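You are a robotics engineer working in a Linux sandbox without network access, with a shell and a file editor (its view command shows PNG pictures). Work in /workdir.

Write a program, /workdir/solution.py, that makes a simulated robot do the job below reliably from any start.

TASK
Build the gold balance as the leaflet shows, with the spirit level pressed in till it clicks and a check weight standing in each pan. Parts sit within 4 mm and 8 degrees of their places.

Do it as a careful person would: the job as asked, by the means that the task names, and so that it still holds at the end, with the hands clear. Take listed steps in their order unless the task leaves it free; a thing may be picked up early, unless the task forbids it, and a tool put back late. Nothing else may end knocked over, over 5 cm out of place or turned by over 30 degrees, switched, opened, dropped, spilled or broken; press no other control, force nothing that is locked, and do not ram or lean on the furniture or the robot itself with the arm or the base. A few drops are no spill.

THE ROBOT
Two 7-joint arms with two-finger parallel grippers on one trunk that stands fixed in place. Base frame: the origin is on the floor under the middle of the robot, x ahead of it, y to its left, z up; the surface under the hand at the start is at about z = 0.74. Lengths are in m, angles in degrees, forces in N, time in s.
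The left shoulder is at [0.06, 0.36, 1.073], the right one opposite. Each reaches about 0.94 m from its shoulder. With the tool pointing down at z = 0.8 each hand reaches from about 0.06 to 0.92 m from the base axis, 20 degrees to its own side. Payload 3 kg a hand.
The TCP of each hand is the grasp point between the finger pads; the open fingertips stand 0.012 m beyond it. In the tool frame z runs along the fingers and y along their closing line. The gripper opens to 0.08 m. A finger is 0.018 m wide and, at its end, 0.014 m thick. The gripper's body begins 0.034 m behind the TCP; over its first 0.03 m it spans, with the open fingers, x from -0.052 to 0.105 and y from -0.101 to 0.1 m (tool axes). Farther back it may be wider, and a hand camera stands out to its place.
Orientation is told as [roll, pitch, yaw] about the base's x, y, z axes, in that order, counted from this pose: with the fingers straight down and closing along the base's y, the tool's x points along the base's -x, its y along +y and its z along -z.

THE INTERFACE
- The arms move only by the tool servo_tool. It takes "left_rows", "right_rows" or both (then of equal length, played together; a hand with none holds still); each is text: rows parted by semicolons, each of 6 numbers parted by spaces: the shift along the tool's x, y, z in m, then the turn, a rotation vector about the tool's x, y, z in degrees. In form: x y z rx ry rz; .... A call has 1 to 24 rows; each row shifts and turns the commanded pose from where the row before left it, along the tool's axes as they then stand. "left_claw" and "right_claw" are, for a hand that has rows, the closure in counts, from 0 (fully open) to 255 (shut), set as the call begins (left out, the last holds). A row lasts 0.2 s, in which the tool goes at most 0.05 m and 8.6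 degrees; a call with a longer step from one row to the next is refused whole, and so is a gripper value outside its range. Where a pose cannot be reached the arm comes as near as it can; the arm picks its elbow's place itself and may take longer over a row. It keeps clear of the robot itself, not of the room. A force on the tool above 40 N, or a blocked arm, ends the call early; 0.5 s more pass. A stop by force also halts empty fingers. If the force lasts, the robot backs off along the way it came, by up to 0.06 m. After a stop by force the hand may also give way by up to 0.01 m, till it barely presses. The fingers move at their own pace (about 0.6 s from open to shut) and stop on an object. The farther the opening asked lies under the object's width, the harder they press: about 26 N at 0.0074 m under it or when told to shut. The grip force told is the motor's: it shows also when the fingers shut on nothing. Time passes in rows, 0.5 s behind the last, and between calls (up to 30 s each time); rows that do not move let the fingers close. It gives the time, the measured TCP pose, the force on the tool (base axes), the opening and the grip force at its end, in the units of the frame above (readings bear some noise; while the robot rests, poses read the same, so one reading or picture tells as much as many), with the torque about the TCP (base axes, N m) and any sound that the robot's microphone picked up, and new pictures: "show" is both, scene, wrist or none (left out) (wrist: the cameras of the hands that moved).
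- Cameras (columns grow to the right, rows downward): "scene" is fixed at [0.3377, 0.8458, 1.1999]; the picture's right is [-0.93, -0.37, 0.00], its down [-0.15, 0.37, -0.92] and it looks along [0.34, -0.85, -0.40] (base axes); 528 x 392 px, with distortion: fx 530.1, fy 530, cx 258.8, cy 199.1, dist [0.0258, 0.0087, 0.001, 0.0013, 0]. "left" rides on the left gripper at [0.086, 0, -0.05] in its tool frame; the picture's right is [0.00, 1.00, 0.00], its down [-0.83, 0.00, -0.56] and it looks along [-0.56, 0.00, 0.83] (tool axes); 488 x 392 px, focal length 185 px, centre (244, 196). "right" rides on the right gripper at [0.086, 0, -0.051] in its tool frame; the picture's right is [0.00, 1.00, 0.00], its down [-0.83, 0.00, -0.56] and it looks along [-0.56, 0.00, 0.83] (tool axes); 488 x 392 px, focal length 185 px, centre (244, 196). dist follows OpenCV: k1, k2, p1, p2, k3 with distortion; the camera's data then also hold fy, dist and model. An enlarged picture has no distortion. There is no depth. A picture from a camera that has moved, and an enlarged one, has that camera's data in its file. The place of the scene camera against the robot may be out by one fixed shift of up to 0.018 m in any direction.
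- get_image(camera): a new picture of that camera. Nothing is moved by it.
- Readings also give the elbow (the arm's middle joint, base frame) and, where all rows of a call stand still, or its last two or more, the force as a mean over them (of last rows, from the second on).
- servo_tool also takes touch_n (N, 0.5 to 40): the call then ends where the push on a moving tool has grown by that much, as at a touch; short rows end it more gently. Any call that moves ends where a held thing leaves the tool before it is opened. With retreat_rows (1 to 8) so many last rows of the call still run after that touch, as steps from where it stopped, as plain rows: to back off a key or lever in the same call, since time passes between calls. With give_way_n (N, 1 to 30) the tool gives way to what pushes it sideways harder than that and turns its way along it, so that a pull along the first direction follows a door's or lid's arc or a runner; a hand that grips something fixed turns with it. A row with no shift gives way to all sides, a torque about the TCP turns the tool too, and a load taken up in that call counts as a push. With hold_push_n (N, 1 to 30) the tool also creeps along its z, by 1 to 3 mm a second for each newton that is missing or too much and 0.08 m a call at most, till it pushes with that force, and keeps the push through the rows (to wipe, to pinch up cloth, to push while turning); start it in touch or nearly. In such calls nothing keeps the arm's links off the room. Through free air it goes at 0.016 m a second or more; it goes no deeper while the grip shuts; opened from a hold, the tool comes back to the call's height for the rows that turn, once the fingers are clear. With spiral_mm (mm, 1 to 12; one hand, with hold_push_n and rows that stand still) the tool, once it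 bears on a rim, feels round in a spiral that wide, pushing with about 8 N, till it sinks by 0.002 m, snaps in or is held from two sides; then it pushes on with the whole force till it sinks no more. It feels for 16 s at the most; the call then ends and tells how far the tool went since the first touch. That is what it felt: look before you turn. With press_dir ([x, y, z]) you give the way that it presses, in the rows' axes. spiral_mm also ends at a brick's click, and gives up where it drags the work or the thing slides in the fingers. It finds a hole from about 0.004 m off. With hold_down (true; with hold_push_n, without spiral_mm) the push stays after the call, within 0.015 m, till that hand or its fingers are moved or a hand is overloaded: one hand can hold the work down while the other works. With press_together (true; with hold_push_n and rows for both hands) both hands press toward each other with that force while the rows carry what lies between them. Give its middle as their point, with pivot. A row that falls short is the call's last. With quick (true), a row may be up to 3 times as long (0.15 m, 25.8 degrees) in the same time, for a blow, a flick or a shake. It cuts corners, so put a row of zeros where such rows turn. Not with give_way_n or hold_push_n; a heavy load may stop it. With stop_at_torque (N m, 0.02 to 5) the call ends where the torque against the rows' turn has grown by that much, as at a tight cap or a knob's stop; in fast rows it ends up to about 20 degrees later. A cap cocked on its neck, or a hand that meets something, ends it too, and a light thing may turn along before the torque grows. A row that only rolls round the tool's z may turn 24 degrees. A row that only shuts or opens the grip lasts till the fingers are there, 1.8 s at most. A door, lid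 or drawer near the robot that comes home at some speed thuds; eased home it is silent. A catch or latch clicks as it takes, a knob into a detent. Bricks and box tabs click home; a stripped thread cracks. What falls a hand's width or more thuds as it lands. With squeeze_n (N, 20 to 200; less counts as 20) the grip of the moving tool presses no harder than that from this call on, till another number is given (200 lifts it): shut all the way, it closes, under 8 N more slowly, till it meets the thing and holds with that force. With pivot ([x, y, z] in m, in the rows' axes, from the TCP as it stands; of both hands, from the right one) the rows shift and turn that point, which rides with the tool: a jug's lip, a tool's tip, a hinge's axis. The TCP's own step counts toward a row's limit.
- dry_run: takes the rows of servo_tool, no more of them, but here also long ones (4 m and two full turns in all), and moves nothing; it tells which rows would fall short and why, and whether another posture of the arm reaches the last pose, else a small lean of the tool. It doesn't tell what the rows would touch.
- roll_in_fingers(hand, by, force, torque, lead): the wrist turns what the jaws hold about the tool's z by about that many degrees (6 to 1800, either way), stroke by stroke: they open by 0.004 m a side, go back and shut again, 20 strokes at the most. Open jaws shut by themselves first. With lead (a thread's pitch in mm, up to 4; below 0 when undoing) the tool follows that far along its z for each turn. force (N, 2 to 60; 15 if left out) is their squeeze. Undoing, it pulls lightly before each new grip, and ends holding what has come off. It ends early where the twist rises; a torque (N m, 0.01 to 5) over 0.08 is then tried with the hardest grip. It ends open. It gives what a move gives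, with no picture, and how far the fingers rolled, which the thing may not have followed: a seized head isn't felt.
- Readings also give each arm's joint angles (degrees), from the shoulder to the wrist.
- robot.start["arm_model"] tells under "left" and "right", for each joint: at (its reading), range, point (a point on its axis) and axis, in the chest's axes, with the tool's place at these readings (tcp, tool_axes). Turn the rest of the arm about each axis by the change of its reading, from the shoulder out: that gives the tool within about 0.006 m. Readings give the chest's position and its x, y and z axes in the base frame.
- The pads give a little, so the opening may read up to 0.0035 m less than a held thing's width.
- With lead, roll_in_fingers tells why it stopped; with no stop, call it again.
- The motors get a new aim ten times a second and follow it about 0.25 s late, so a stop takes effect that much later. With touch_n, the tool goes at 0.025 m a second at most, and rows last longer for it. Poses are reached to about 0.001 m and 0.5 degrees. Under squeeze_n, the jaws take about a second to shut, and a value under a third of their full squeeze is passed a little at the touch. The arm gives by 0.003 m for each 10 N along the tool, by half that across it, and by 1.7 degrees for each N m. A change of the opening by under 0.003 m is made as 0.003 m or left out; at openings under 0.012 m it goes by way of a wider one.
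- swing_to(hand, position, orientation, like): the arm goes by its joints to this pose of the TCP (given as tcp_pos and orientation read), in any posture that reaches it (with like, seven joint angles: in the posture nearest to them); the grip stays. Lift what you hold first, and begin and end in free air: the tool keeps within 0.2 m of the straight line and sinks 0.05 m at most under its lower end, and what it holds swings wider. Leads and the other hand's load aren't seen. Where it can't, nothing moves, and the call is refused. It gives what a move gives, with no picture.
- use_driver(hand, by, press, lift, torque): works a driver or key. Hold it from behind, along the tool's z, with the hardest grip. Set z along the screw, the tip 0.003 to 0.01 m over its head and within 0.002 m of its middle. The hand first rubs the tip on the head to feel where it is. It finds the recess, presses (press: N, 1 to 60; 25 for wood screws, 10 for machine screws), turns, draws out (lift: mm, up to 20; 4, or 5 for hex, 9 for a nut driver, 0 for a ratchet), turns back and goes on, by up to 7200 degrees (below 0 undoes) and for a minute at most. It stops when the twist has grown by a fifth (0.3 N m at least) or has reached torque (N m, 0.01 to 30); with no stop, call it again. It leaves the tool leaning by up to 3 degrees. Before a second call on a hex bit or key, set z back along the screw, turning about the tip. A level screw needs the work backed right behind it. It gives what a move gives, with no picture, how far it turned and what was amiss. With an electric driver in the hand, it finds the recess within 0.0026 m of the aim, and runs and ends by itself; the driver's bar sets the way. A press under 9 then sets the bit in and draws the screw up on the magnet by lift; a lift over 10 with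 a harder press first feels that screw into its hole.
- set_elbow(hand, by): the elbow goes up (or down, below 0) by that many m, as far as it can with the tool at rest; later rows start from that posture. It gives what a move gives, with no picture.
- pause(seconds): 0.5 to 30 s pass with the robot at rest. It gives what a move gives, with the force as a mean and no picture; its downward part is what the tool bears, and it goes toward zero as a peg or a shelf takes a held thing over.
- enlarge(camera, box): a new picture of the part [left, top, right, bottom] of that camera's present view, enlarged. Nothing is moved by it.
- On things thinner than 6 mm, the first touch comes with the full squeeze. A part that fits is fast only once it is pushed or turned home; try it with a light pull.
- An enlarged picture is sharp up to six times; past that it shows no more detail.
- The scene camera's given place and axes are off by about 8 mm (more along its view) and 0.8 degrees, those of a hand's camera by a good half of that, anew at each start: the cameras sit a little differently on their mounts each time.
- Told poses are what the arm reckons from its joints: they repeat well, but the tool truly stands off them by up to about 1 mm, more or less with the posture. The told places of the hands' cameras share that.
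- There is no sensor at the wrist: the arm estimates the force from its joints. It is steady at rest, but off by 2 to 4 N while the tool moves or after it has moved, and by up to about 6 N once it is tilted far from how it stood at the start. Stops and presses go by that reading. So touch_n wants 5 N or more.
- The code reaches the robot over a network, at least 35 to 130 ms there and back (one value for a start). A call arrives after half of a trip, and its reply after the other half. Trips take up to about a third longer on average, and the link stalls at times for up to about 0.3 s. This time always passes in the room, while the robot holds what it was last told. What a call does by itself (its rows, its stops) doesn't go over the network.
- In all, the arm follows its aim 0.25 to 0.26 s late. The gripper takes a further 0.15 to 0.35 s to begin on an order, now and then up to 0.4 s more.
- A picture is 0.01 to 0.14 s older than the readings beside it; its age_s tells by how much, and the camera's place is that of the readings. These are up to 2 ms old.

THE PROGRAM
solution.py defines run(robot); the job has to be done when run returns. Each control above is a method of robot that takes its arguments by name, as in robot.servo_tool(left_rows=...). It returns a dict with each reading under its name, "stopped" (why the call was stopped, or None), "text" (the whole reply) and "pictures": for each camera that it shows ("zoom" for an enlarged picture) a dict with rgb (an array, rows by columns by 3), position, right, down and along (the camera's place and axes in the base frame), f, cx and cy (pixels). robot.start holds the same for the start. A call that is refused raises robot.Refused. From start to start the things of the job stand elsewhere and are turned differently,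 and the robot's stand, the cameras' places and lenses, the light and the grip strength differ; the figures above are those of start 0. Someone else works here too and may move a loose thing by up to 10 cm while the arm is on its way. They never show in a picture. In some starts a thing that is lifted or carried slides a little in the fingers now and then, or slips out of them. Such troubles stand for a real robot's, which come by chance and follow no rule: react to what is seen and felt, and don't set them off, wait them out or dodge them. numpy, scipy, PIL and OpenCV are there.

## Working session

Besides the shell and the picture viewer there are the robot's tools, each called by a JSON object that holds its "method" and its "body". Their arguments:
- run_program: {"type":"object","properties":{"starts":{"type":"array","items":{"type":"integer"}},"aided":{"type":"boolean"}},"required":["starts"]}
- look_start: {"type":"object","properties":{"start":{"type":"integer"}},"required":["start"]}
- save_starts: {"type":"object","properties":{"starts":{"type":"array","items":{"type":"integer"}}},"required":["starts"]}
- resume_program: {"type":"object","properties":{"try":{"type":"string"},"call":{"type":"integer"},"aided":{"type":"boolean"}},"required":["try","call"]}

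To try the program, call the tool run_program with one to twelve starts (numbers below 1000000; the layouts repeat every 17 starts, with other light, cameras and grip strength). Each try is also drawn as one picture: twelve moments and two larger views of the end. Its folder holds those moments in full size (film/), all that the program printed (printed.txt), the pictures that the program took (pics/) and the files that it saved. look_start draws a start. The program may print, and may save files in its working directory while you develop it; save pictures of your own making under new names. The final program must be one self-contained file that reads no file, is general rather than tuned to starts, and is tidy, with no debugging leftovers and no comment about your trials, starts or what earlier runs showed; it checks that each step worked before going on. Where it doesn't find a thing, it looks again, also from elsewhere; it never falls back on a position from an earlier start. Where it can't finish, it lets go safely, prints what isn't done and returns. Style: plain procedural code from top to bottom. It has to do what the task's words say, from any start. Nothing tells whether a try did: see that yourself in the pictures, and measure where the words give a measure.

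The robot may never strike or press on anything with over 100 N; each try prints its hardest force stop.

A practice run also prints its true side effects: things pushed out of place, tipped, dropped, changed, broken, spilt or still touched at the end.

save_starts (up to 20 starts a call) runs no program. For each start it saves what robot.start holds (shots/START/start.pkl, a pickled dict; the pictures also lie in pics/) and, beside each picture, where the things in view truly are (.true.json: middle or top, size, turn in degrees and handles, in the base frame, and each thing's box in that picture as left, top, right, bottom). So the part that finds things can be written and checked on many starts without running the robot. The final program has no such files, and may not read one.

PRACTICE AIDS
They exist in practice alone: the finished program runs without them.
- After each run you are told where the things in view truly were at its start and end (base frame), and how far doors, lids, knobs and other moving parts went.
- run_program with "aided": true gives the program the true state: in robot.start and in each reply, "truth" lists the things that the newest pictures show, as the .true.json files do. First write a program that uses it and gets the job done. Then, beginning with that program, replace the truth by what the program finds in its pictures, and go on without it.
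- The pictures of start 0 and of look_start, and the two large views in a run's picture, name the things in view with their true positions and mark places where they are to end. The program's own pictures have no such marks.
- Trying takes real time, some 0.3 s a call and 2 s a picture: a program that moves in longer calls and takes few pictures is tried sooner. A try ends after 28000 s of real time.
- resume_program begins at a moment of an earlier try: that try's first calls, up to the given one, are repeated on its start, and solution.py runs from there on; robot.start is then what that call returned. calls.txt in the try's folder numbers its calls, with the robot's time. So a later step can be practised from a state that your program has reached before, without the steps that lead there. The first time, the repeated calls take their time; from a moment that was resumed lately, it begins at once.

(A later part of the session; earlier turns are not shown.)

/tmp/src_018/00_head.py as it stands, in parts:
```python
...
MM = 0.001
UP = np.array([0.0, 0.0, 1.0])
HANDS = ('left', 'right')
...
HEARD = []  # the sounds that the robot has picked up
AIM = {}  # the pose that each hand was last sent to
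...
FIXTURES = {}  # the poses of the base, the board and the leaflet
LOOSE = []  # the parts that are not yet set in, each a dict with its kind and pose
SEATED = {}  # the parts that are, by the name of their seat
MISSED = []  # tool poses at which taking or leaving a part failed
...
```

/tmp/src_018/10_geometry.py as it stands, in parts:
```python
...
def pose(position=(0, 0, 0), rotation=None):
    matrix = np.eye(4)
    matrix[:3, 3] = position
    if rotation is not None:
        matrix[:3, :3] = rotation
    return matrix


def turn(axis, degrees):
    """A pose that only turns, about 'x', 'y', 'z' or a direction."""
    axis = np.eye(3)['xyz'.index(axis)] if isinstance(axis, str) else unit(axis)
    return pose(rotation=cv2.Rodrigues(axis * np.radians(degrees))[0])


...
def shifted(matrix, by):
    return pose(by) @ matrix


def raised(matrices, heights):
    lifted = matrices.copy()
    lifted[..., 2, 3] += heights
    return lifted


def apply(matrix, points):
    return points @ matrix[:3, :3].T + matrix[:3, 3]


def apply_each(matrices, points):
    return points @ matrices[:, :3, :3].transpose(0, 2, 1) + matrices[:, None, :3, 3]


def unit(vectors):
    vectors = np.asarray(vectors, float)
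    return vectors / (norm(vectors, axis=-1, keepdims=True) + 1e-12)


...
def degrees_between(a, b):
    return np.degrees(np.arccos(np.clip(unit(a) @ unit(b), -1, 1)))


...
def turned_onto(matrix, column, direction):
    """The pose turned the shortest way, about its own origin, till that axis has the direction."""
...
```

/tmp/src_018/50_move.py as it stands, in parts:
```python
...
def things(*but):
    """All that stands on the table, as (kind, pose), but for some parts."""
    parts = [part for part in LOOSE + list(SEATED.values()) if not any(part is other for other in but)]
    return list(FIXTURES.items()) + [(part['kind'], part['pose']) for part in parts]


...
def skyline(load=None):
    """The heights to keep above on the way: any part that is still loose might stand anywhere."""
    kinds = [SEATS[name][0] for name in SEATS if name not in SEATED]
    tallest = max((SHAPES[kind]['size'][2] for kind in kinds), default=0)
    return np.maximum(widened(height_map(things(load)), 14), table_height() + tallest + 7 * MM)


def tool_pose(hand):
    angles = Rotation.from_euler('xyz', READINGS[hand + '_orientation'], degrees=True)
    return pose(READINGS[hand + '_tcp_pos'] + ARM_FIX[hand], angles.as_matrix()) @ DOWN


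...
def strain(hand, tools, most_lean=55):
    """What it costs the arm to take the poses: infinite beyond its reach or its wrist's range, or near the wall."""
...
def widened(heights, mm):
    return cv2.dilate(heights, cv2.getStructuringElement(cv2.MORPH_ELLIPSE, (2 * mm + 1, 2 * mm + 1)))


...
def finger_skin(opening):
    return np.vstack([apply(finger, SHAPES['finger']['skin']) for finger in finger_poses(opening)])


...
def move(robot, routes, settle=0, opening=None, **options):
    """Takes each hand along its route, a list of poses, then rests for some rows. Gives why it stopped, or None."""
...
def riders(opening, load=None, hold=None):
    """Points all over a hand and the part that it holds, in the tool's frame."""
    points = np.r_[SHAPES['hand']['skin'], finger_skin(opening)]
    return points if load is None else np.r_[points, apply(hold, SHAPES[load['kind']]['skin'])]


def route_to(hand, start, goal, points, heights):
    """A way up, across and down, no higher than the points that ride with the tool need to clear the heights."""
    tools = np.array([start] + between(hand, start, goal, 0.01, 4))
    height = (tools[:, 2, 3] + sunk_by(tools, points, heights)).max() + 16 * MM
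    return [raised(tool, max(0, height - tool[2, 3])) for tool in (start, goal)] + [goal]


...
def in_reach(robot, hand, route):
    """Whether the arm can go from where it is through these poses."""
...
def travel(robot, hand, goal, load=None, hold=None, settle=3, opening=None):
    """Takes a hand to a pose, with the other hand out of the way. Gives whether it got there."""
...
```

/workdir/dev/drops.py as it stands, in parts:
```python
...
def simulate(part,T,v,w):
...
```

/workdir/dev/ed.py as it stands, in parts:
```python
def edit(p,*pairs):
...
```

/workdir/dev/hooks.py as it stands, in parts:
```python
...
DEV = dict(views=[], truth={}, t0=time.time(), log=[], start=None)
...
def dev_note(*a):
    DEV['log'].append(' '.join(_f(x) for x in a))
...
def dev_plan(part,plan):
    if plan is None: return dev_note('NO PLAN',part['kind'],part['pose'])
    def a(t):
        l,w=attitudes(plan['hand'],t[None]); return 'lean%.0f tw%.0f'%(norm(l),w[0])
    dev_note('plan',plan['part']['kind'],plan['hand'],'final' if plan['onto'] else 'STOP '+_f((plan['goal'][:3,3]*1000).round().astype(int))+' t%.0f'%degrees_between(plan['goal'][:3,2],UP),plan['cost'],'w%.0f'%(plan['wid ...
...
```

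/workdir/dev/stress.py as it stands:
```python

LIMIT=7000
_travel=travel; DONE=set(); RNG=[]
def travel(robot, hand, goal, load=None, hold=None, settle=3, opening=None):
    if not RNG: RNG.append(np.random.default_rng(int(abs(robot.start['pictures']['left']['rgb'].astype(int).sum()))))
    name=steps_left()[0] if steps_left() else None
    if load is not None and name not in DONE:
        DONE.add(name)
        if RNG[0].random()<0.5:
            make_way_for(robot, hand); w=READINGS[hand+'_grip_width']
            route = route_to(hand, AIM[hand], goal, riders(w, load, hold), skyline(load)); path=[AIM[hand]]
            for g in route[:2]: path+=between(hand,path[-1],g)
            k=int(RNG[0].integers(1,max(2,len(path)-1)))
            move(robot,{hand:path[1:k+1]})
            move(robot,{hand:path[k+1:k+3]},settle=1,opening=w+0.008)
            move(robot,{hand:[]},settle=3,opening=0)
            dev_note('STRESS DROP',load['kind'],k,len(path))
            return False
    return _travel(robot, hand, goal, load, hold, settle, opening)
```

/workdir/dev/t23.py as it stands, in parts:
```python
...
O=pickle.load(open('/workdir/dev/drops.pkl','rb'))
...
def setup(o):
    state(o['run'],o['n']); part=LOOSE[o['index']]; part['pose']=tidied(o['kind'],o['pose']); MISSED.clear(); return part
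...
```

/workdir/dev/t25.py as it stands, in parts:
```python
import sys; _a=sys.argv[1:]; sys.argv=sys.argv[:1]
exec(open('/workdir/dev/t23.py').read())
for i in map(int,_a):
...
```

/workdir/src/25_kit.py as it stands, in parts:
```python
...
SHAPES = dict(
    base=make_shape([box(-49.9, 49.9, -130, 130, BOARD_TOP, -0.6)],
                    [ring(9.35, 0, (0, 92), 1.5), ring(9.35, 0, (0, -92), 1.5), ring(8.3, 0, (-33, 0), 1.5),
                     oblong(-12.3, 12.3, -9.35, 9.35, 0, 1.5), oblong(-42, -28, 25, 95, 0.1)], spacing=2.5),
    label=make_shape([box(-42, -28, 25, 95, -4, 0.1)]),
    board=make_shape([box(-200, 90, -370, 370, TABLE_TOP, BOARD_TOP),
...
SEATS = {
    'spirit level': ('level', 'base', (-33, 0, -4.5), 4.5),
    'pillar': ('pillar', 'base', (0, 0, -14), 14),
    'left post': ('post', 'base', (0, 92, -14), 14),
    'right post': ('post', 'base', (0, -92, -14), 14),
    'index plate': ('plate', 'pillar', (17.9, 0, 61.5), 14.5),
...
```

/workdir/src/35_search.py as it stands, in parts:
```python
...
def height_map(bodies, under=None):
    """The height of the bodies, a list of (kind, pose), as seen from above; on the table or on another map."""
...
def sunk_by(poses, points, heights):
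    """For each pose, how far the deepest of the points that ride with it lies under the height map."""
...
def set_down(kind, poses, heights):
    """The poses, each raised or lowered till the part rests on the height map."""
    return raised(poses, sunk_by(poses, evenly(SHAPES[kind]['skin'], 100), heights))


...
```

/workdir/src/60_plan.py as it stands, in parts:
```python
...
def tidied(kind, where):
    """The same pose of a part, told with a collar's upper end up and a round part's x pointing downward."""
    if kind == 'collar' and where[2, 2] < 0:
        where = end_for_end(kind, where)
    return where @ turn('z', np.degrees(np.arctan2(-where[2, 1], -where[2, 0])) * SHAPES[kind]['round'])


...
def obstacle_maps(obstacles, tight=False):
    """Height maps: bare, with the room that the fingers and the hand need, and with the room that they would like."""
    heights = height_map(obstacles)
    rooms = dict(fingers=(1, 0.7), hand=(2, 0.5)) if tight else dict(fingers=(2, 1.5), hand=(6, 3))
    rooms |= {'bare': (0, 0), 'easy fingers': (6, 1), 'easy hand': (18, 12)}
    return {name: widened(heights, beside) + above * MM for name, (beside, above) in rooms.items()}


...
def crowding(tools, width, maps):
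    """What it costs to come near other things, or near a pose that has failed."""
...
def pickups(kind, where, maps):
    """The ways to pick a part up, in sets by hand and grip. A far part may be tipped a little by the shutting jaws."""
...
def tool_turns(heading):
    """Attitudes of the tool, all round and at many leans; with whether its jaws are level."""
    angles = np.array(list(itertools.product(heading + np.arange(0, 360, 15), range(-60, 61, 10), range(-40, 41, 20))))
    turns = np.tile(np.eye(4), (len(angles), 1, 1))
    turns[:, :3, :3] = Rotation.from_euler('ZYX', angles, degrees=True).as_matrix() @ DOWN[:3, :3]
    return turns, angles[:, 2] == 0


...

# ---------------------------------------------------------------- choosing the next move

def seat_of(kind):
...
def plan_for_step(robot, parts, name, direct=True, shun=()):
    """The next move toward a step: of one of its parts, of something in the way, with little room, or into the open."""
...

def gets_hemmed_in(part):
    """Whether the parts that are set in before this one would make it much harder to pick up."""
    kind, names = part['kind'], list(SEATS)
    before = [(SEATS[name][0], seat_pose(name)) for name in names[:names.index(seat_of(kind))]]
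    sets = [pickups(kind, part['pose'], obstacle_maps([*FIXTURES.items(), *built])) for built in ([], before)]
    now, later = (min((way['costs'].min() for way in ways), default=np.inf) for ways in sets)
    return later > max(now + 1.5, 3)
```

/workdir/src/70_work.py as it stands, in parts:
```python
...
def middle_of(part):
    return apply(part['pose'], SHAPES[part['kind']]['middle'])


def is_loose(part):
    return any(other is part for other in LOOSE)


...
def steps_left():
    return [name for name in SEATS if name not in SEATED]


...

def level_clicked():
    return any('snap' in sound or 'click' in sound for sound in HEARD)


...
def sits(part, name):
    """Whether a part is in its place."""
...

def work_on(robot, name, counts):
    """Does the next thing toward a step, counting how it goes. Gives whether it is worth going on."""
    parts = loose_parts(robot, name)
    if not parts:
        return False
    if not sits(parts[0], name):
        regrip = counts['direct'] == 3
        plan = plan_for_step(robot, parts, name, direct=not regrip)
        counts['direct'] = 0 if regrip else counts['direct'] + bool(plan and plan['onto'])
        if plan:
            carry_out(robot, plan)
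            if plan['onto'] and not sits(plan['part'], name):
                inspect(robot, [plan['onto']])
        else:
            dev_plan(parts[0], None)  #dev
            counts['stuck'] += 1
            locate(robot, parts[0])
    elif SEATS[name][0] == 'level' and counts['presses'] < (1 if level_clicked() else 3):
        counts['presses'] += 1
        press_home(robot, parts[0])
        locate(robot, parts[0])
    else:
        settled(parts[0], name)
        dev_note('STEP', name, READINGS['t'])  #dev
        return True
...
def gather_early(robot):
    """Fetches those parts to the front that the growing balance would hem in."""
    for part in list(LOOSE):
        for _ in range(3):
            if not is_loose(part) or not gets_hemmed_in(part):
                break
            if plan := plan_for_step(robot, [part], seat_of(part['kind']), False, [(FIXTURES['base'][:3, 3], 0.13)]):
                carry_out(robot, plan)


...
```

```bash
cd /workdir && pkill -f t23.py; python - <<'E'
exec(open('/workdir/dev/ed.py').read())
edit('src/60_plan.py',
("""# ---------------------------------------------------------------- choosing the next move
""",'''def pickup_cost(kind, where, maps):
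    return min((way['costs'].min() for way in pickups(kind, where, maps)), default=np.inf)


def free_run(part, way, heights):
    """Shifts along a direction, as far as the part can slide there and stays well on the table."""
    shifts = np.outer(10 * MM * np.arange(28), way)
    sunk = sunk_by(np.array([shifted(part['pose'], shift) for shift in shifts]), SHAPES[part['kind']]['skin'], heights)
    x, y, _ = apply(inv(FIXTURES['base']), middle_of(part) + shifts).T
    outside = np.maximum(np.maximum(abs(x + 0.01) - 0.17, abs(y) - 0.36), 0)
    return shifts[np.cumsum((sunk > sunk[0] + 1.5 * MM) | (sunk < sunk[0] - 10 * MM) | (outside > outside[0])) == 0]


def pushers(hand, part, shifts, maps, band):
    """For each shift, the best pose behind the part from which shut fingers can push it that far, and its cost.

    Their tips keep within a band of the part's height, given as two shares."""
    kind, where, way = part['kind'], part['pose'], unit(shifts[-1])
    skin, bulk = apply(where, SHAPES[kind]['skin']), apply(where, SHAPES[kind]['bulk'])
    low, high = skin[:, 2].min() + np.ptp(skin[:, 2]) * np.array(band)
    turns, level = tool_turns(np.degrees(np.arctan2(way[1], way[0])))
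    tools, gaps = np.repeat(turns[level], 3, 0), np.tile([13 * MM, 18 * MM, 24 * MM], level.sum())
    tools[:, :3, 3] = bulk + np.outer(((skin - bulk) @ way).min() - gaps, way) - 12 * MM * tools[:, :3, 2]
    tools = raised(tools, low - apply_each(tools, finger_skin(0))[..., 2].min(1))
    costs = strain(hand, tools) + 8 * abs((way @ tools[:, :3, :2]).prod(1)) + gaps / 0.02
    lifts = np.maximum(sunk_by(tools, riders(0), widened(height_map([(kind, where)], under=0), 2)), 0)
    best = []
    for shift in shifts:
        tools, costs, lifts = (values[np.isfinite(costs) & (lifts < high - low)] for values in (tools, costs, lifts))
        if not len(tools):
            break
        moved = pose(shift) @ tools
        lifts = np.maximum(lifts, sunk_by(moved, finger_skin(0), maps['fingers']))
        lifts = np.maximum(lifts, sunk_by(moved, SHAPES['hand']['skin'], maps['hand']))
        totals = costs + strain(hand, moved) + np.where(lifts < high - low, 2 * lifts / (high - low), np.inf)
        best.append((raised(tools, lifts)[totals.argmin()], totals.min()))
    return best


def pushing_move(robot, part):
    """A plan that pushes a part to where it can be picked up, or that rolls an overturned beam back; or None."""
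    kind, where, maps = part['kind'], part['pose'], obstacle_maps(things(part))
    overturned = kind == 'beam' and where[2, 2] < -0.3
    upright = turned_onto(where, 2, UP) if overturned else where
    tries = [(way, (0, 0.6), (3, 6, 10, 14, 18, 22, 27)) for way in turn_ring(FIXTURES['base'][:3, 0])]
    tries += [(-unit(where[:3, 2] * [1, 1, 0]), (0.7, 0.85), (4,))] * int(overturned)
    plans = []
    for way, band, lengths in tries:
        shifts = free_run(part, way, maps['bare'])
        for hand in HANDS if len(shifts) > lengths[0] else ():
            for count, (tool, cost) in enumerate(pushers(hand, part, shifts, maps, band)):
                if count in lengths and np.isfinite(cost):
                    plans.append(dict(hand=hand, part=part, tool=tool, shift=shifts[count], rolls=band[0] > 0,
                                      cost=cost + count / 10 + crowding(tool[None], 0, maps)[0]))
    plans = sorted(plans, key=lambda plan: plan['cost'])[:60]
    for plan in plans:
        end = set_down(kind, shifted(upright, plan['shift'])[None], maps['bare'])[0]
        plan['cost'] += -20 if plan['rolls'] else 1.5 * pickup_cost(kind, end, maps)
    for plan in sorted((plan for plan in plans if plan['cost'] < 99), key=lambda plan: plan['cost'])[:8]:
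        route = route_to(plan['hand'], AIM[plan['hand']], plan['tool'], riders(0), skyline())
        if in_reach(robot, plan['hand'], route + [shifted(plan['tool'], plan['shift'])]):
            return plan
    return None


# ---------------------------------------------------------------- choosing the next move
'''.replace("for way in turn_ring(FIXTURES['base'][:3, 0])]","for way in ways]").replace("    tries = [(way, (0","    ways = [(FIXTURES['base'] @ turn('z', heading))[:3, 0] for heading in range(0, 360, 15)]\n    tries = [(way, (0")),
("""    sets = [pickups(kind, part['pose'], obstacle_maps([*FIXTURES.items(), *built])) for built in ([], before)]
    now, later = (min((way['costs'].min() for way in ways), default=np.inf) for ways in sets)
""","""    now, later = (pickup_cost(kind, part['pose'], obstacle_maps([*FIXTURES.items(), *built])) for built in ([], before))
"""),
("def gets_hemmed_in(part):",'''def seats_in_the_way(robot, part, name):
    """The seats that must be emptied again, last first, to get at a part that lies under the balance."""
    built, seats = dict(SEATED), [seat for seat in reversed(SEATS) if seat in SEATED and SEATS[seat][0] != 'level']
    for count, seat in enumerate(seats, 1):
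        del SEATED[seat]
        if plan_for_step(robot, [part], name, False, clear_of_balance()):
            break
    else:
        count = 0
    SEATED.update(built)
    return seats[:count]


def clear_of_balance():
    """The (place, distance) to shun when a part is left out of the way."""
    return [(FIXTURES['base'][:3, 3], 0.13)]


def gets_hemmed_in(part):'''))
edit('src/70_work.py',
("[(FIXTURES['base'][:3, 3], 0.13)]):","clear_of_balance()):"),
("def level_clicked():",'''def push(robot, plan):
    """Pushes a part along the ground as planned, then looks where it is."""
    hand, part, tool, way = plan['hand'], plan['part'], plan['tool'], unit(plan['shift'])
    dev_note('PUSH', part['kind'], hand, plan['cost'], tool, plan['shift'] / MM)  #dev
    MISSED.append(tool)
    rise = sunk_by(tool[None], finger_skin(0.08), skyline())[0] + 16 * MM
    if travel(robot, hand, raised(tool, rise), settle=4, opening=0):
        move(robot, {hand: [tool]}, settle=1, touch_n=8)
        start = raised(tool_pose(hand), 0.5 * MM)
        if start[2, 3] < tool[2, 3] + 3 * MM:
            move(robot, {hand: [start, shifted(start, plan['shift'])]}, settle=1, touch_n=12)
            gone = (tool_pose(hand) - start)[:3, 3] @ way
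            part.update(pose=shifted(part['pose'], max(gone - 5 * MM, 0) * way), hand=hand, checked=False)
        clear = shifted(AIM[hand], -min(3 * MM, norm((AIM[hand] - start)[:2, 3])) * way)
        move(robot, {hand: [clear, raised(clear, rise)]})
    locate(robot, part)


def level_clicked():'''),
("def work_on(robot, name, counts):",'''def dig_out(robot, part, name):
    """Takes the balance apart till a part under it can be fetched, and fetches that. Gives whether it came to that."""
    seats, shun = seats_in_the_way(robot, part, name), clear_of_balance() + [(middle_of(part), 0.11)]
    dev_note('DIG', seats)  #dev
    for seat in seats:
        if seat not in SEATED:
            return False
        LOOSE.append(upper := SEATED.pop(seat))
        for _ in range(3):
            if is_loose(upper) and sits(upper, seat) and (plan := plan_for_step(robot, [upper], seat, False, shun)):
                carry_out(robot, plan)
        if is_loose(upper) and sits(upper, seat):
            return False
    for _ in range(4 if seats else 0):
        if is_loose(part) and norm(middle_of(part) - shun[-1][0]) < 40 * MM:
            if plan := plan_for_step(robot, [part], name, False, shun):
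                carry_out(robot, plan)
    return bool(seats)


def rescue(robot, part, name):
    """The last resorts for a part that no grip gets at. Gives whether there was one."""
    plan = pushing_move(robot, part)
    if plan:
        push(robot, plan)
    return bool(plan) or dig_out(robot, part, name)


def work_on(robot, name, counts):'''),
("""        else:
            dev_plan(parts[0], None)  #dev
""","""        elif counts['recounts'] and counts['rescues'] < 5 and rescue(robot, parts[0], name):
            counts['rescues'] += 1
        else:
            dev_plan(parts[0], None)  #dev
"""))
E
cat > dev/t28.py <<'E'
"""rescue coverage on the simulated drops: t28.py K OF idx..."""
_a=sys_argv=__import__('sys').argv[:]; __import__('sys').argv[1:]=[]
exec(open('/workdir/dev/t23.py').read())
def apply_plan(plan):
    end=plan['goal']@inv(plan['tilt'])
    if 'out' in plan: end=simulate(plan['part'],raised(end,0.0005),np.zeros(3),np.zeros(3))
    plan['part']['pose']=tidied(plan['part']['kind'],end)
def carry_out(robot,plan):
    STEPS.append('%s:%s%.0f'%(plan['part']['kind'][:3],'F' if plan['onto'] else 'C' if 'out' in plan else 'S',plan['cost'])); apply_plan(plan)
def push(robot,plan):
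    STEPS.append('PUSH%s %.0f l%.0f c%.0f'%('-roll' if plan['rolls'] else '',np.degrees(np.arctan2(plan['shift'][1],plan['shift'][0])),degrees_between(plan['tool'][:3,2],-UP),plan['cost'])+' %.0fmm'%(norm(plan['shift'])*1000))
    p=plan['part']; w=shifted(p['pose'],plan['shift']-0.005*unit(plan['shift']))
    if plan['rolls']: w=set_down('beam',turned_onto(w,2,UP)[None],height_map(things(p)))[0]
    p['pose']=tidied(p['kind'],simulate(p,raised(w,0.0005),np.zeros(3),np.zeros(3)))
def locate(robot,part,again=True): return True
def take_stock(*a,**k): pass
def inspect(*a): pass
def press_home(*a): pass
HEARD.append('snap')
if len(_a)>3:
  for i in list(map(int,_a[3:]))[int(_a[1])::int(_a[2])]:
    o=O[i]; part=setup(o); STEPS=[]; t0=time.time(); counts=collections.defaultdict(collections.Counter); ok=False
    for n in list(SEATS)[:list(SEATS).index(o['name'])]:
        if n not in SEATED: print('  missing',n)
    while work_on(R,steps_left()[0],counts[steps_left()[0]]):
        if o['name'] in SEATED: ok=True; break
    print(i,'ok' if ok else 'FAIL',o['kind'],' '.join(STEPS),[l for l in DEV['log'] if l.startswith('DIG')],'%.0fs'%(time.time()-t0),flush=True)
E
I="55 188 266 351 164 45 313 36 133 44 100 200"; export OMP_NUM_THREADS=1 OPENBLAS_NUM_THREADS=1
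(timeout 550 python dev/t28.py 0 2 $I > /tmp/r0.txt 2>&1 &); timeout 550 python dev/t28.py 1 2 $I > /tmp/r1.txt 2>&1; sleep 5; cat /tmp/r0.txt /tmp/r1.txt | cut -c1-330
```

```text
Traceback (most recent call last):
  File "/workdir/dev/t28.py", line 25, in <module>
    while work_on(R,steps_left()[0],counts[steps_left()[0]]):
          ~~~~~~~^^^^^^^^^^^^^^^^^^^^^^^^^^^^^^^^^^^^^^^^^^^
  File "/workdir/src/70_work.py", line 475, in work_on
    dev_note('STEP', name, READINGS['t'])  #dev
                           ~~~~~~~~^^^^^
KeyError: 't'
```

```bash
cd /workdir && ls src dev && wc -l src/* && cat dev/t28.py && cat dev/build.py
```

```text
dev:
build.py
cache_0.pkl
cache_1.pkl
cache_10.pkl
cache_12.pkl
cache_13.pkl
cache_14.pkl
cache_15.pkl
cache_16.pkl
cache_2.pkl
cache_3.pkl
cache_5.pkl
cache_6.pkl
cache_7.pkl
dims.py
drops.pkl
drops.py
e1.py
e2.py
e3.py
e4.py
e5.py
e6.py
e7.py
ed.py
fix0.pkl
fixes.pkl
hooks.py
leaflets.pkl
lib0.py
load.py
merits.py
near.py
picsheet.py
sheet.py
state.py
stress.py
t1.py
t10.py
t11.py
t12.py
t13.py
t14.py
t15.py
t16.py
t17.py
t18.py
t19.py
t2.py
t20.py
t22.py
t23.py
t24.py
t25.py
t26.py
t27.py
t28.py
t3.py
t4.py
t5.py
t6.py
t7.py
t8.py
t9.py

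src:
00_head.py
10_geometry.py
20_shapes.py
25_kit.py
30_fit.py
35_search.py
40_calib.py
50_move.py
60_plan.py
70_work.py
    39 src/00_head.py
   111 src/10_geometry.py
   171 src/20_shapes.py
   119 src/25_kit.py
    69 src/30_fit.py
   396 src/35_search.py
    64 src/40_calib.py
   270 src/50_move.py
   510 src/60_plan.py
   520 src/70_work.py
  2269 total
"""rescue coverage on the simulated drops: t28.py K OF idx..."""
_a=sys_argv=__import__('sys').argv[:]; __import__('sys').argv[1:]=[]
exec(open('/workdir/dev/t23.py').read())
def apply_plan(plan):
    end=plan['goal']@inv(plan['tilt'])
    if 'out' in plan: end=simulate(plan['part'],raised(end,0.0005),np.zeros(3),np.zeros(3))
    plan['part']['pose']=tidied(plan['part']['kind'],end)
def carry_out(robot,plan):
    STEPS.append('%s:%s%.0f'%(plan['part']['kind'][:3],'F' if plan['onto'] else 'C' if 'out' in plan else 'S',plan['cost'])); apply_plan(plan)
def push(robot,plan):
    STEPS.append('PUSH%s %.0f l%.0f c%.0f'%('-roll' if plan['rolls'] else '',np.degrees(np.arctan2(plan['shift'][1],plan['shift'][0])),degrees_between(plan['tool'][:3,2],-UP),plan['cost'])+' %.0fmm'%(norm(plan['shift'])*1000))
    p=plan['part']; w=shifted(p['pose'],plan['shift']-0.005*unit(plan['shift']))
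    if plan['rolls']: w=set_down('beam',turned_onto(w,2,UP)[None],height_map(things(p)))[0]
    p['pose']=tidied(p['kind'],simulate(p,raised(w,0.0005),np.zeros(3),np.zeros(3)))
def locate(robot,part,again=True): return True
def take_stock(*a,**k): pass
def inspect(*a): pass
def press_home(*a): pass
HEARD.append('snap')
if len(_a)>3:
  for i in list(map(int,_a[3:]))[int(_a[1])::int(_a[2])]:
    o=O[i]; part=setup(o); STEPS=[]; t0=time.time(); counts=collections.defaultdict(collections.Counter); ok=False
    for n in list(SEATS)[:list(SEATS).index(o['name'])]:
        if n not in SEATED: print('  missing',n)
    while work_on(R,steps_left()[0],counts[steps_left()[0]]):
        if o['name'] in SEATED: ok=True; break
    print(i,'ok' if ok else 'FAIL',o['kind'],' '.join(STEPS),[l for l in DEV['log'] if l.startswith('DIG')],'%.0fs'%(time.time()-t0),flush=True)
import glob,sys,re
src=''.join(open(f).read() for f in sorted(glob.glob('/workdir/src/*.py')))
if 'final' in sys.argv:
    src=''.join(l for l in src.splitlines(True) if not l.rstrip().endswith('#dev')).rstrip()+'\n'
else:
    src=src+open('/workdir/dev/hooks.py').read()
    if 'stress' in sys.argv: src+=open('/workdir/dev/stress.py').read()
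open('/workdir/solution.py','w').write(src); compile(src,'solution.py','exec'); print(len(src.splitlines()),'lines')
```

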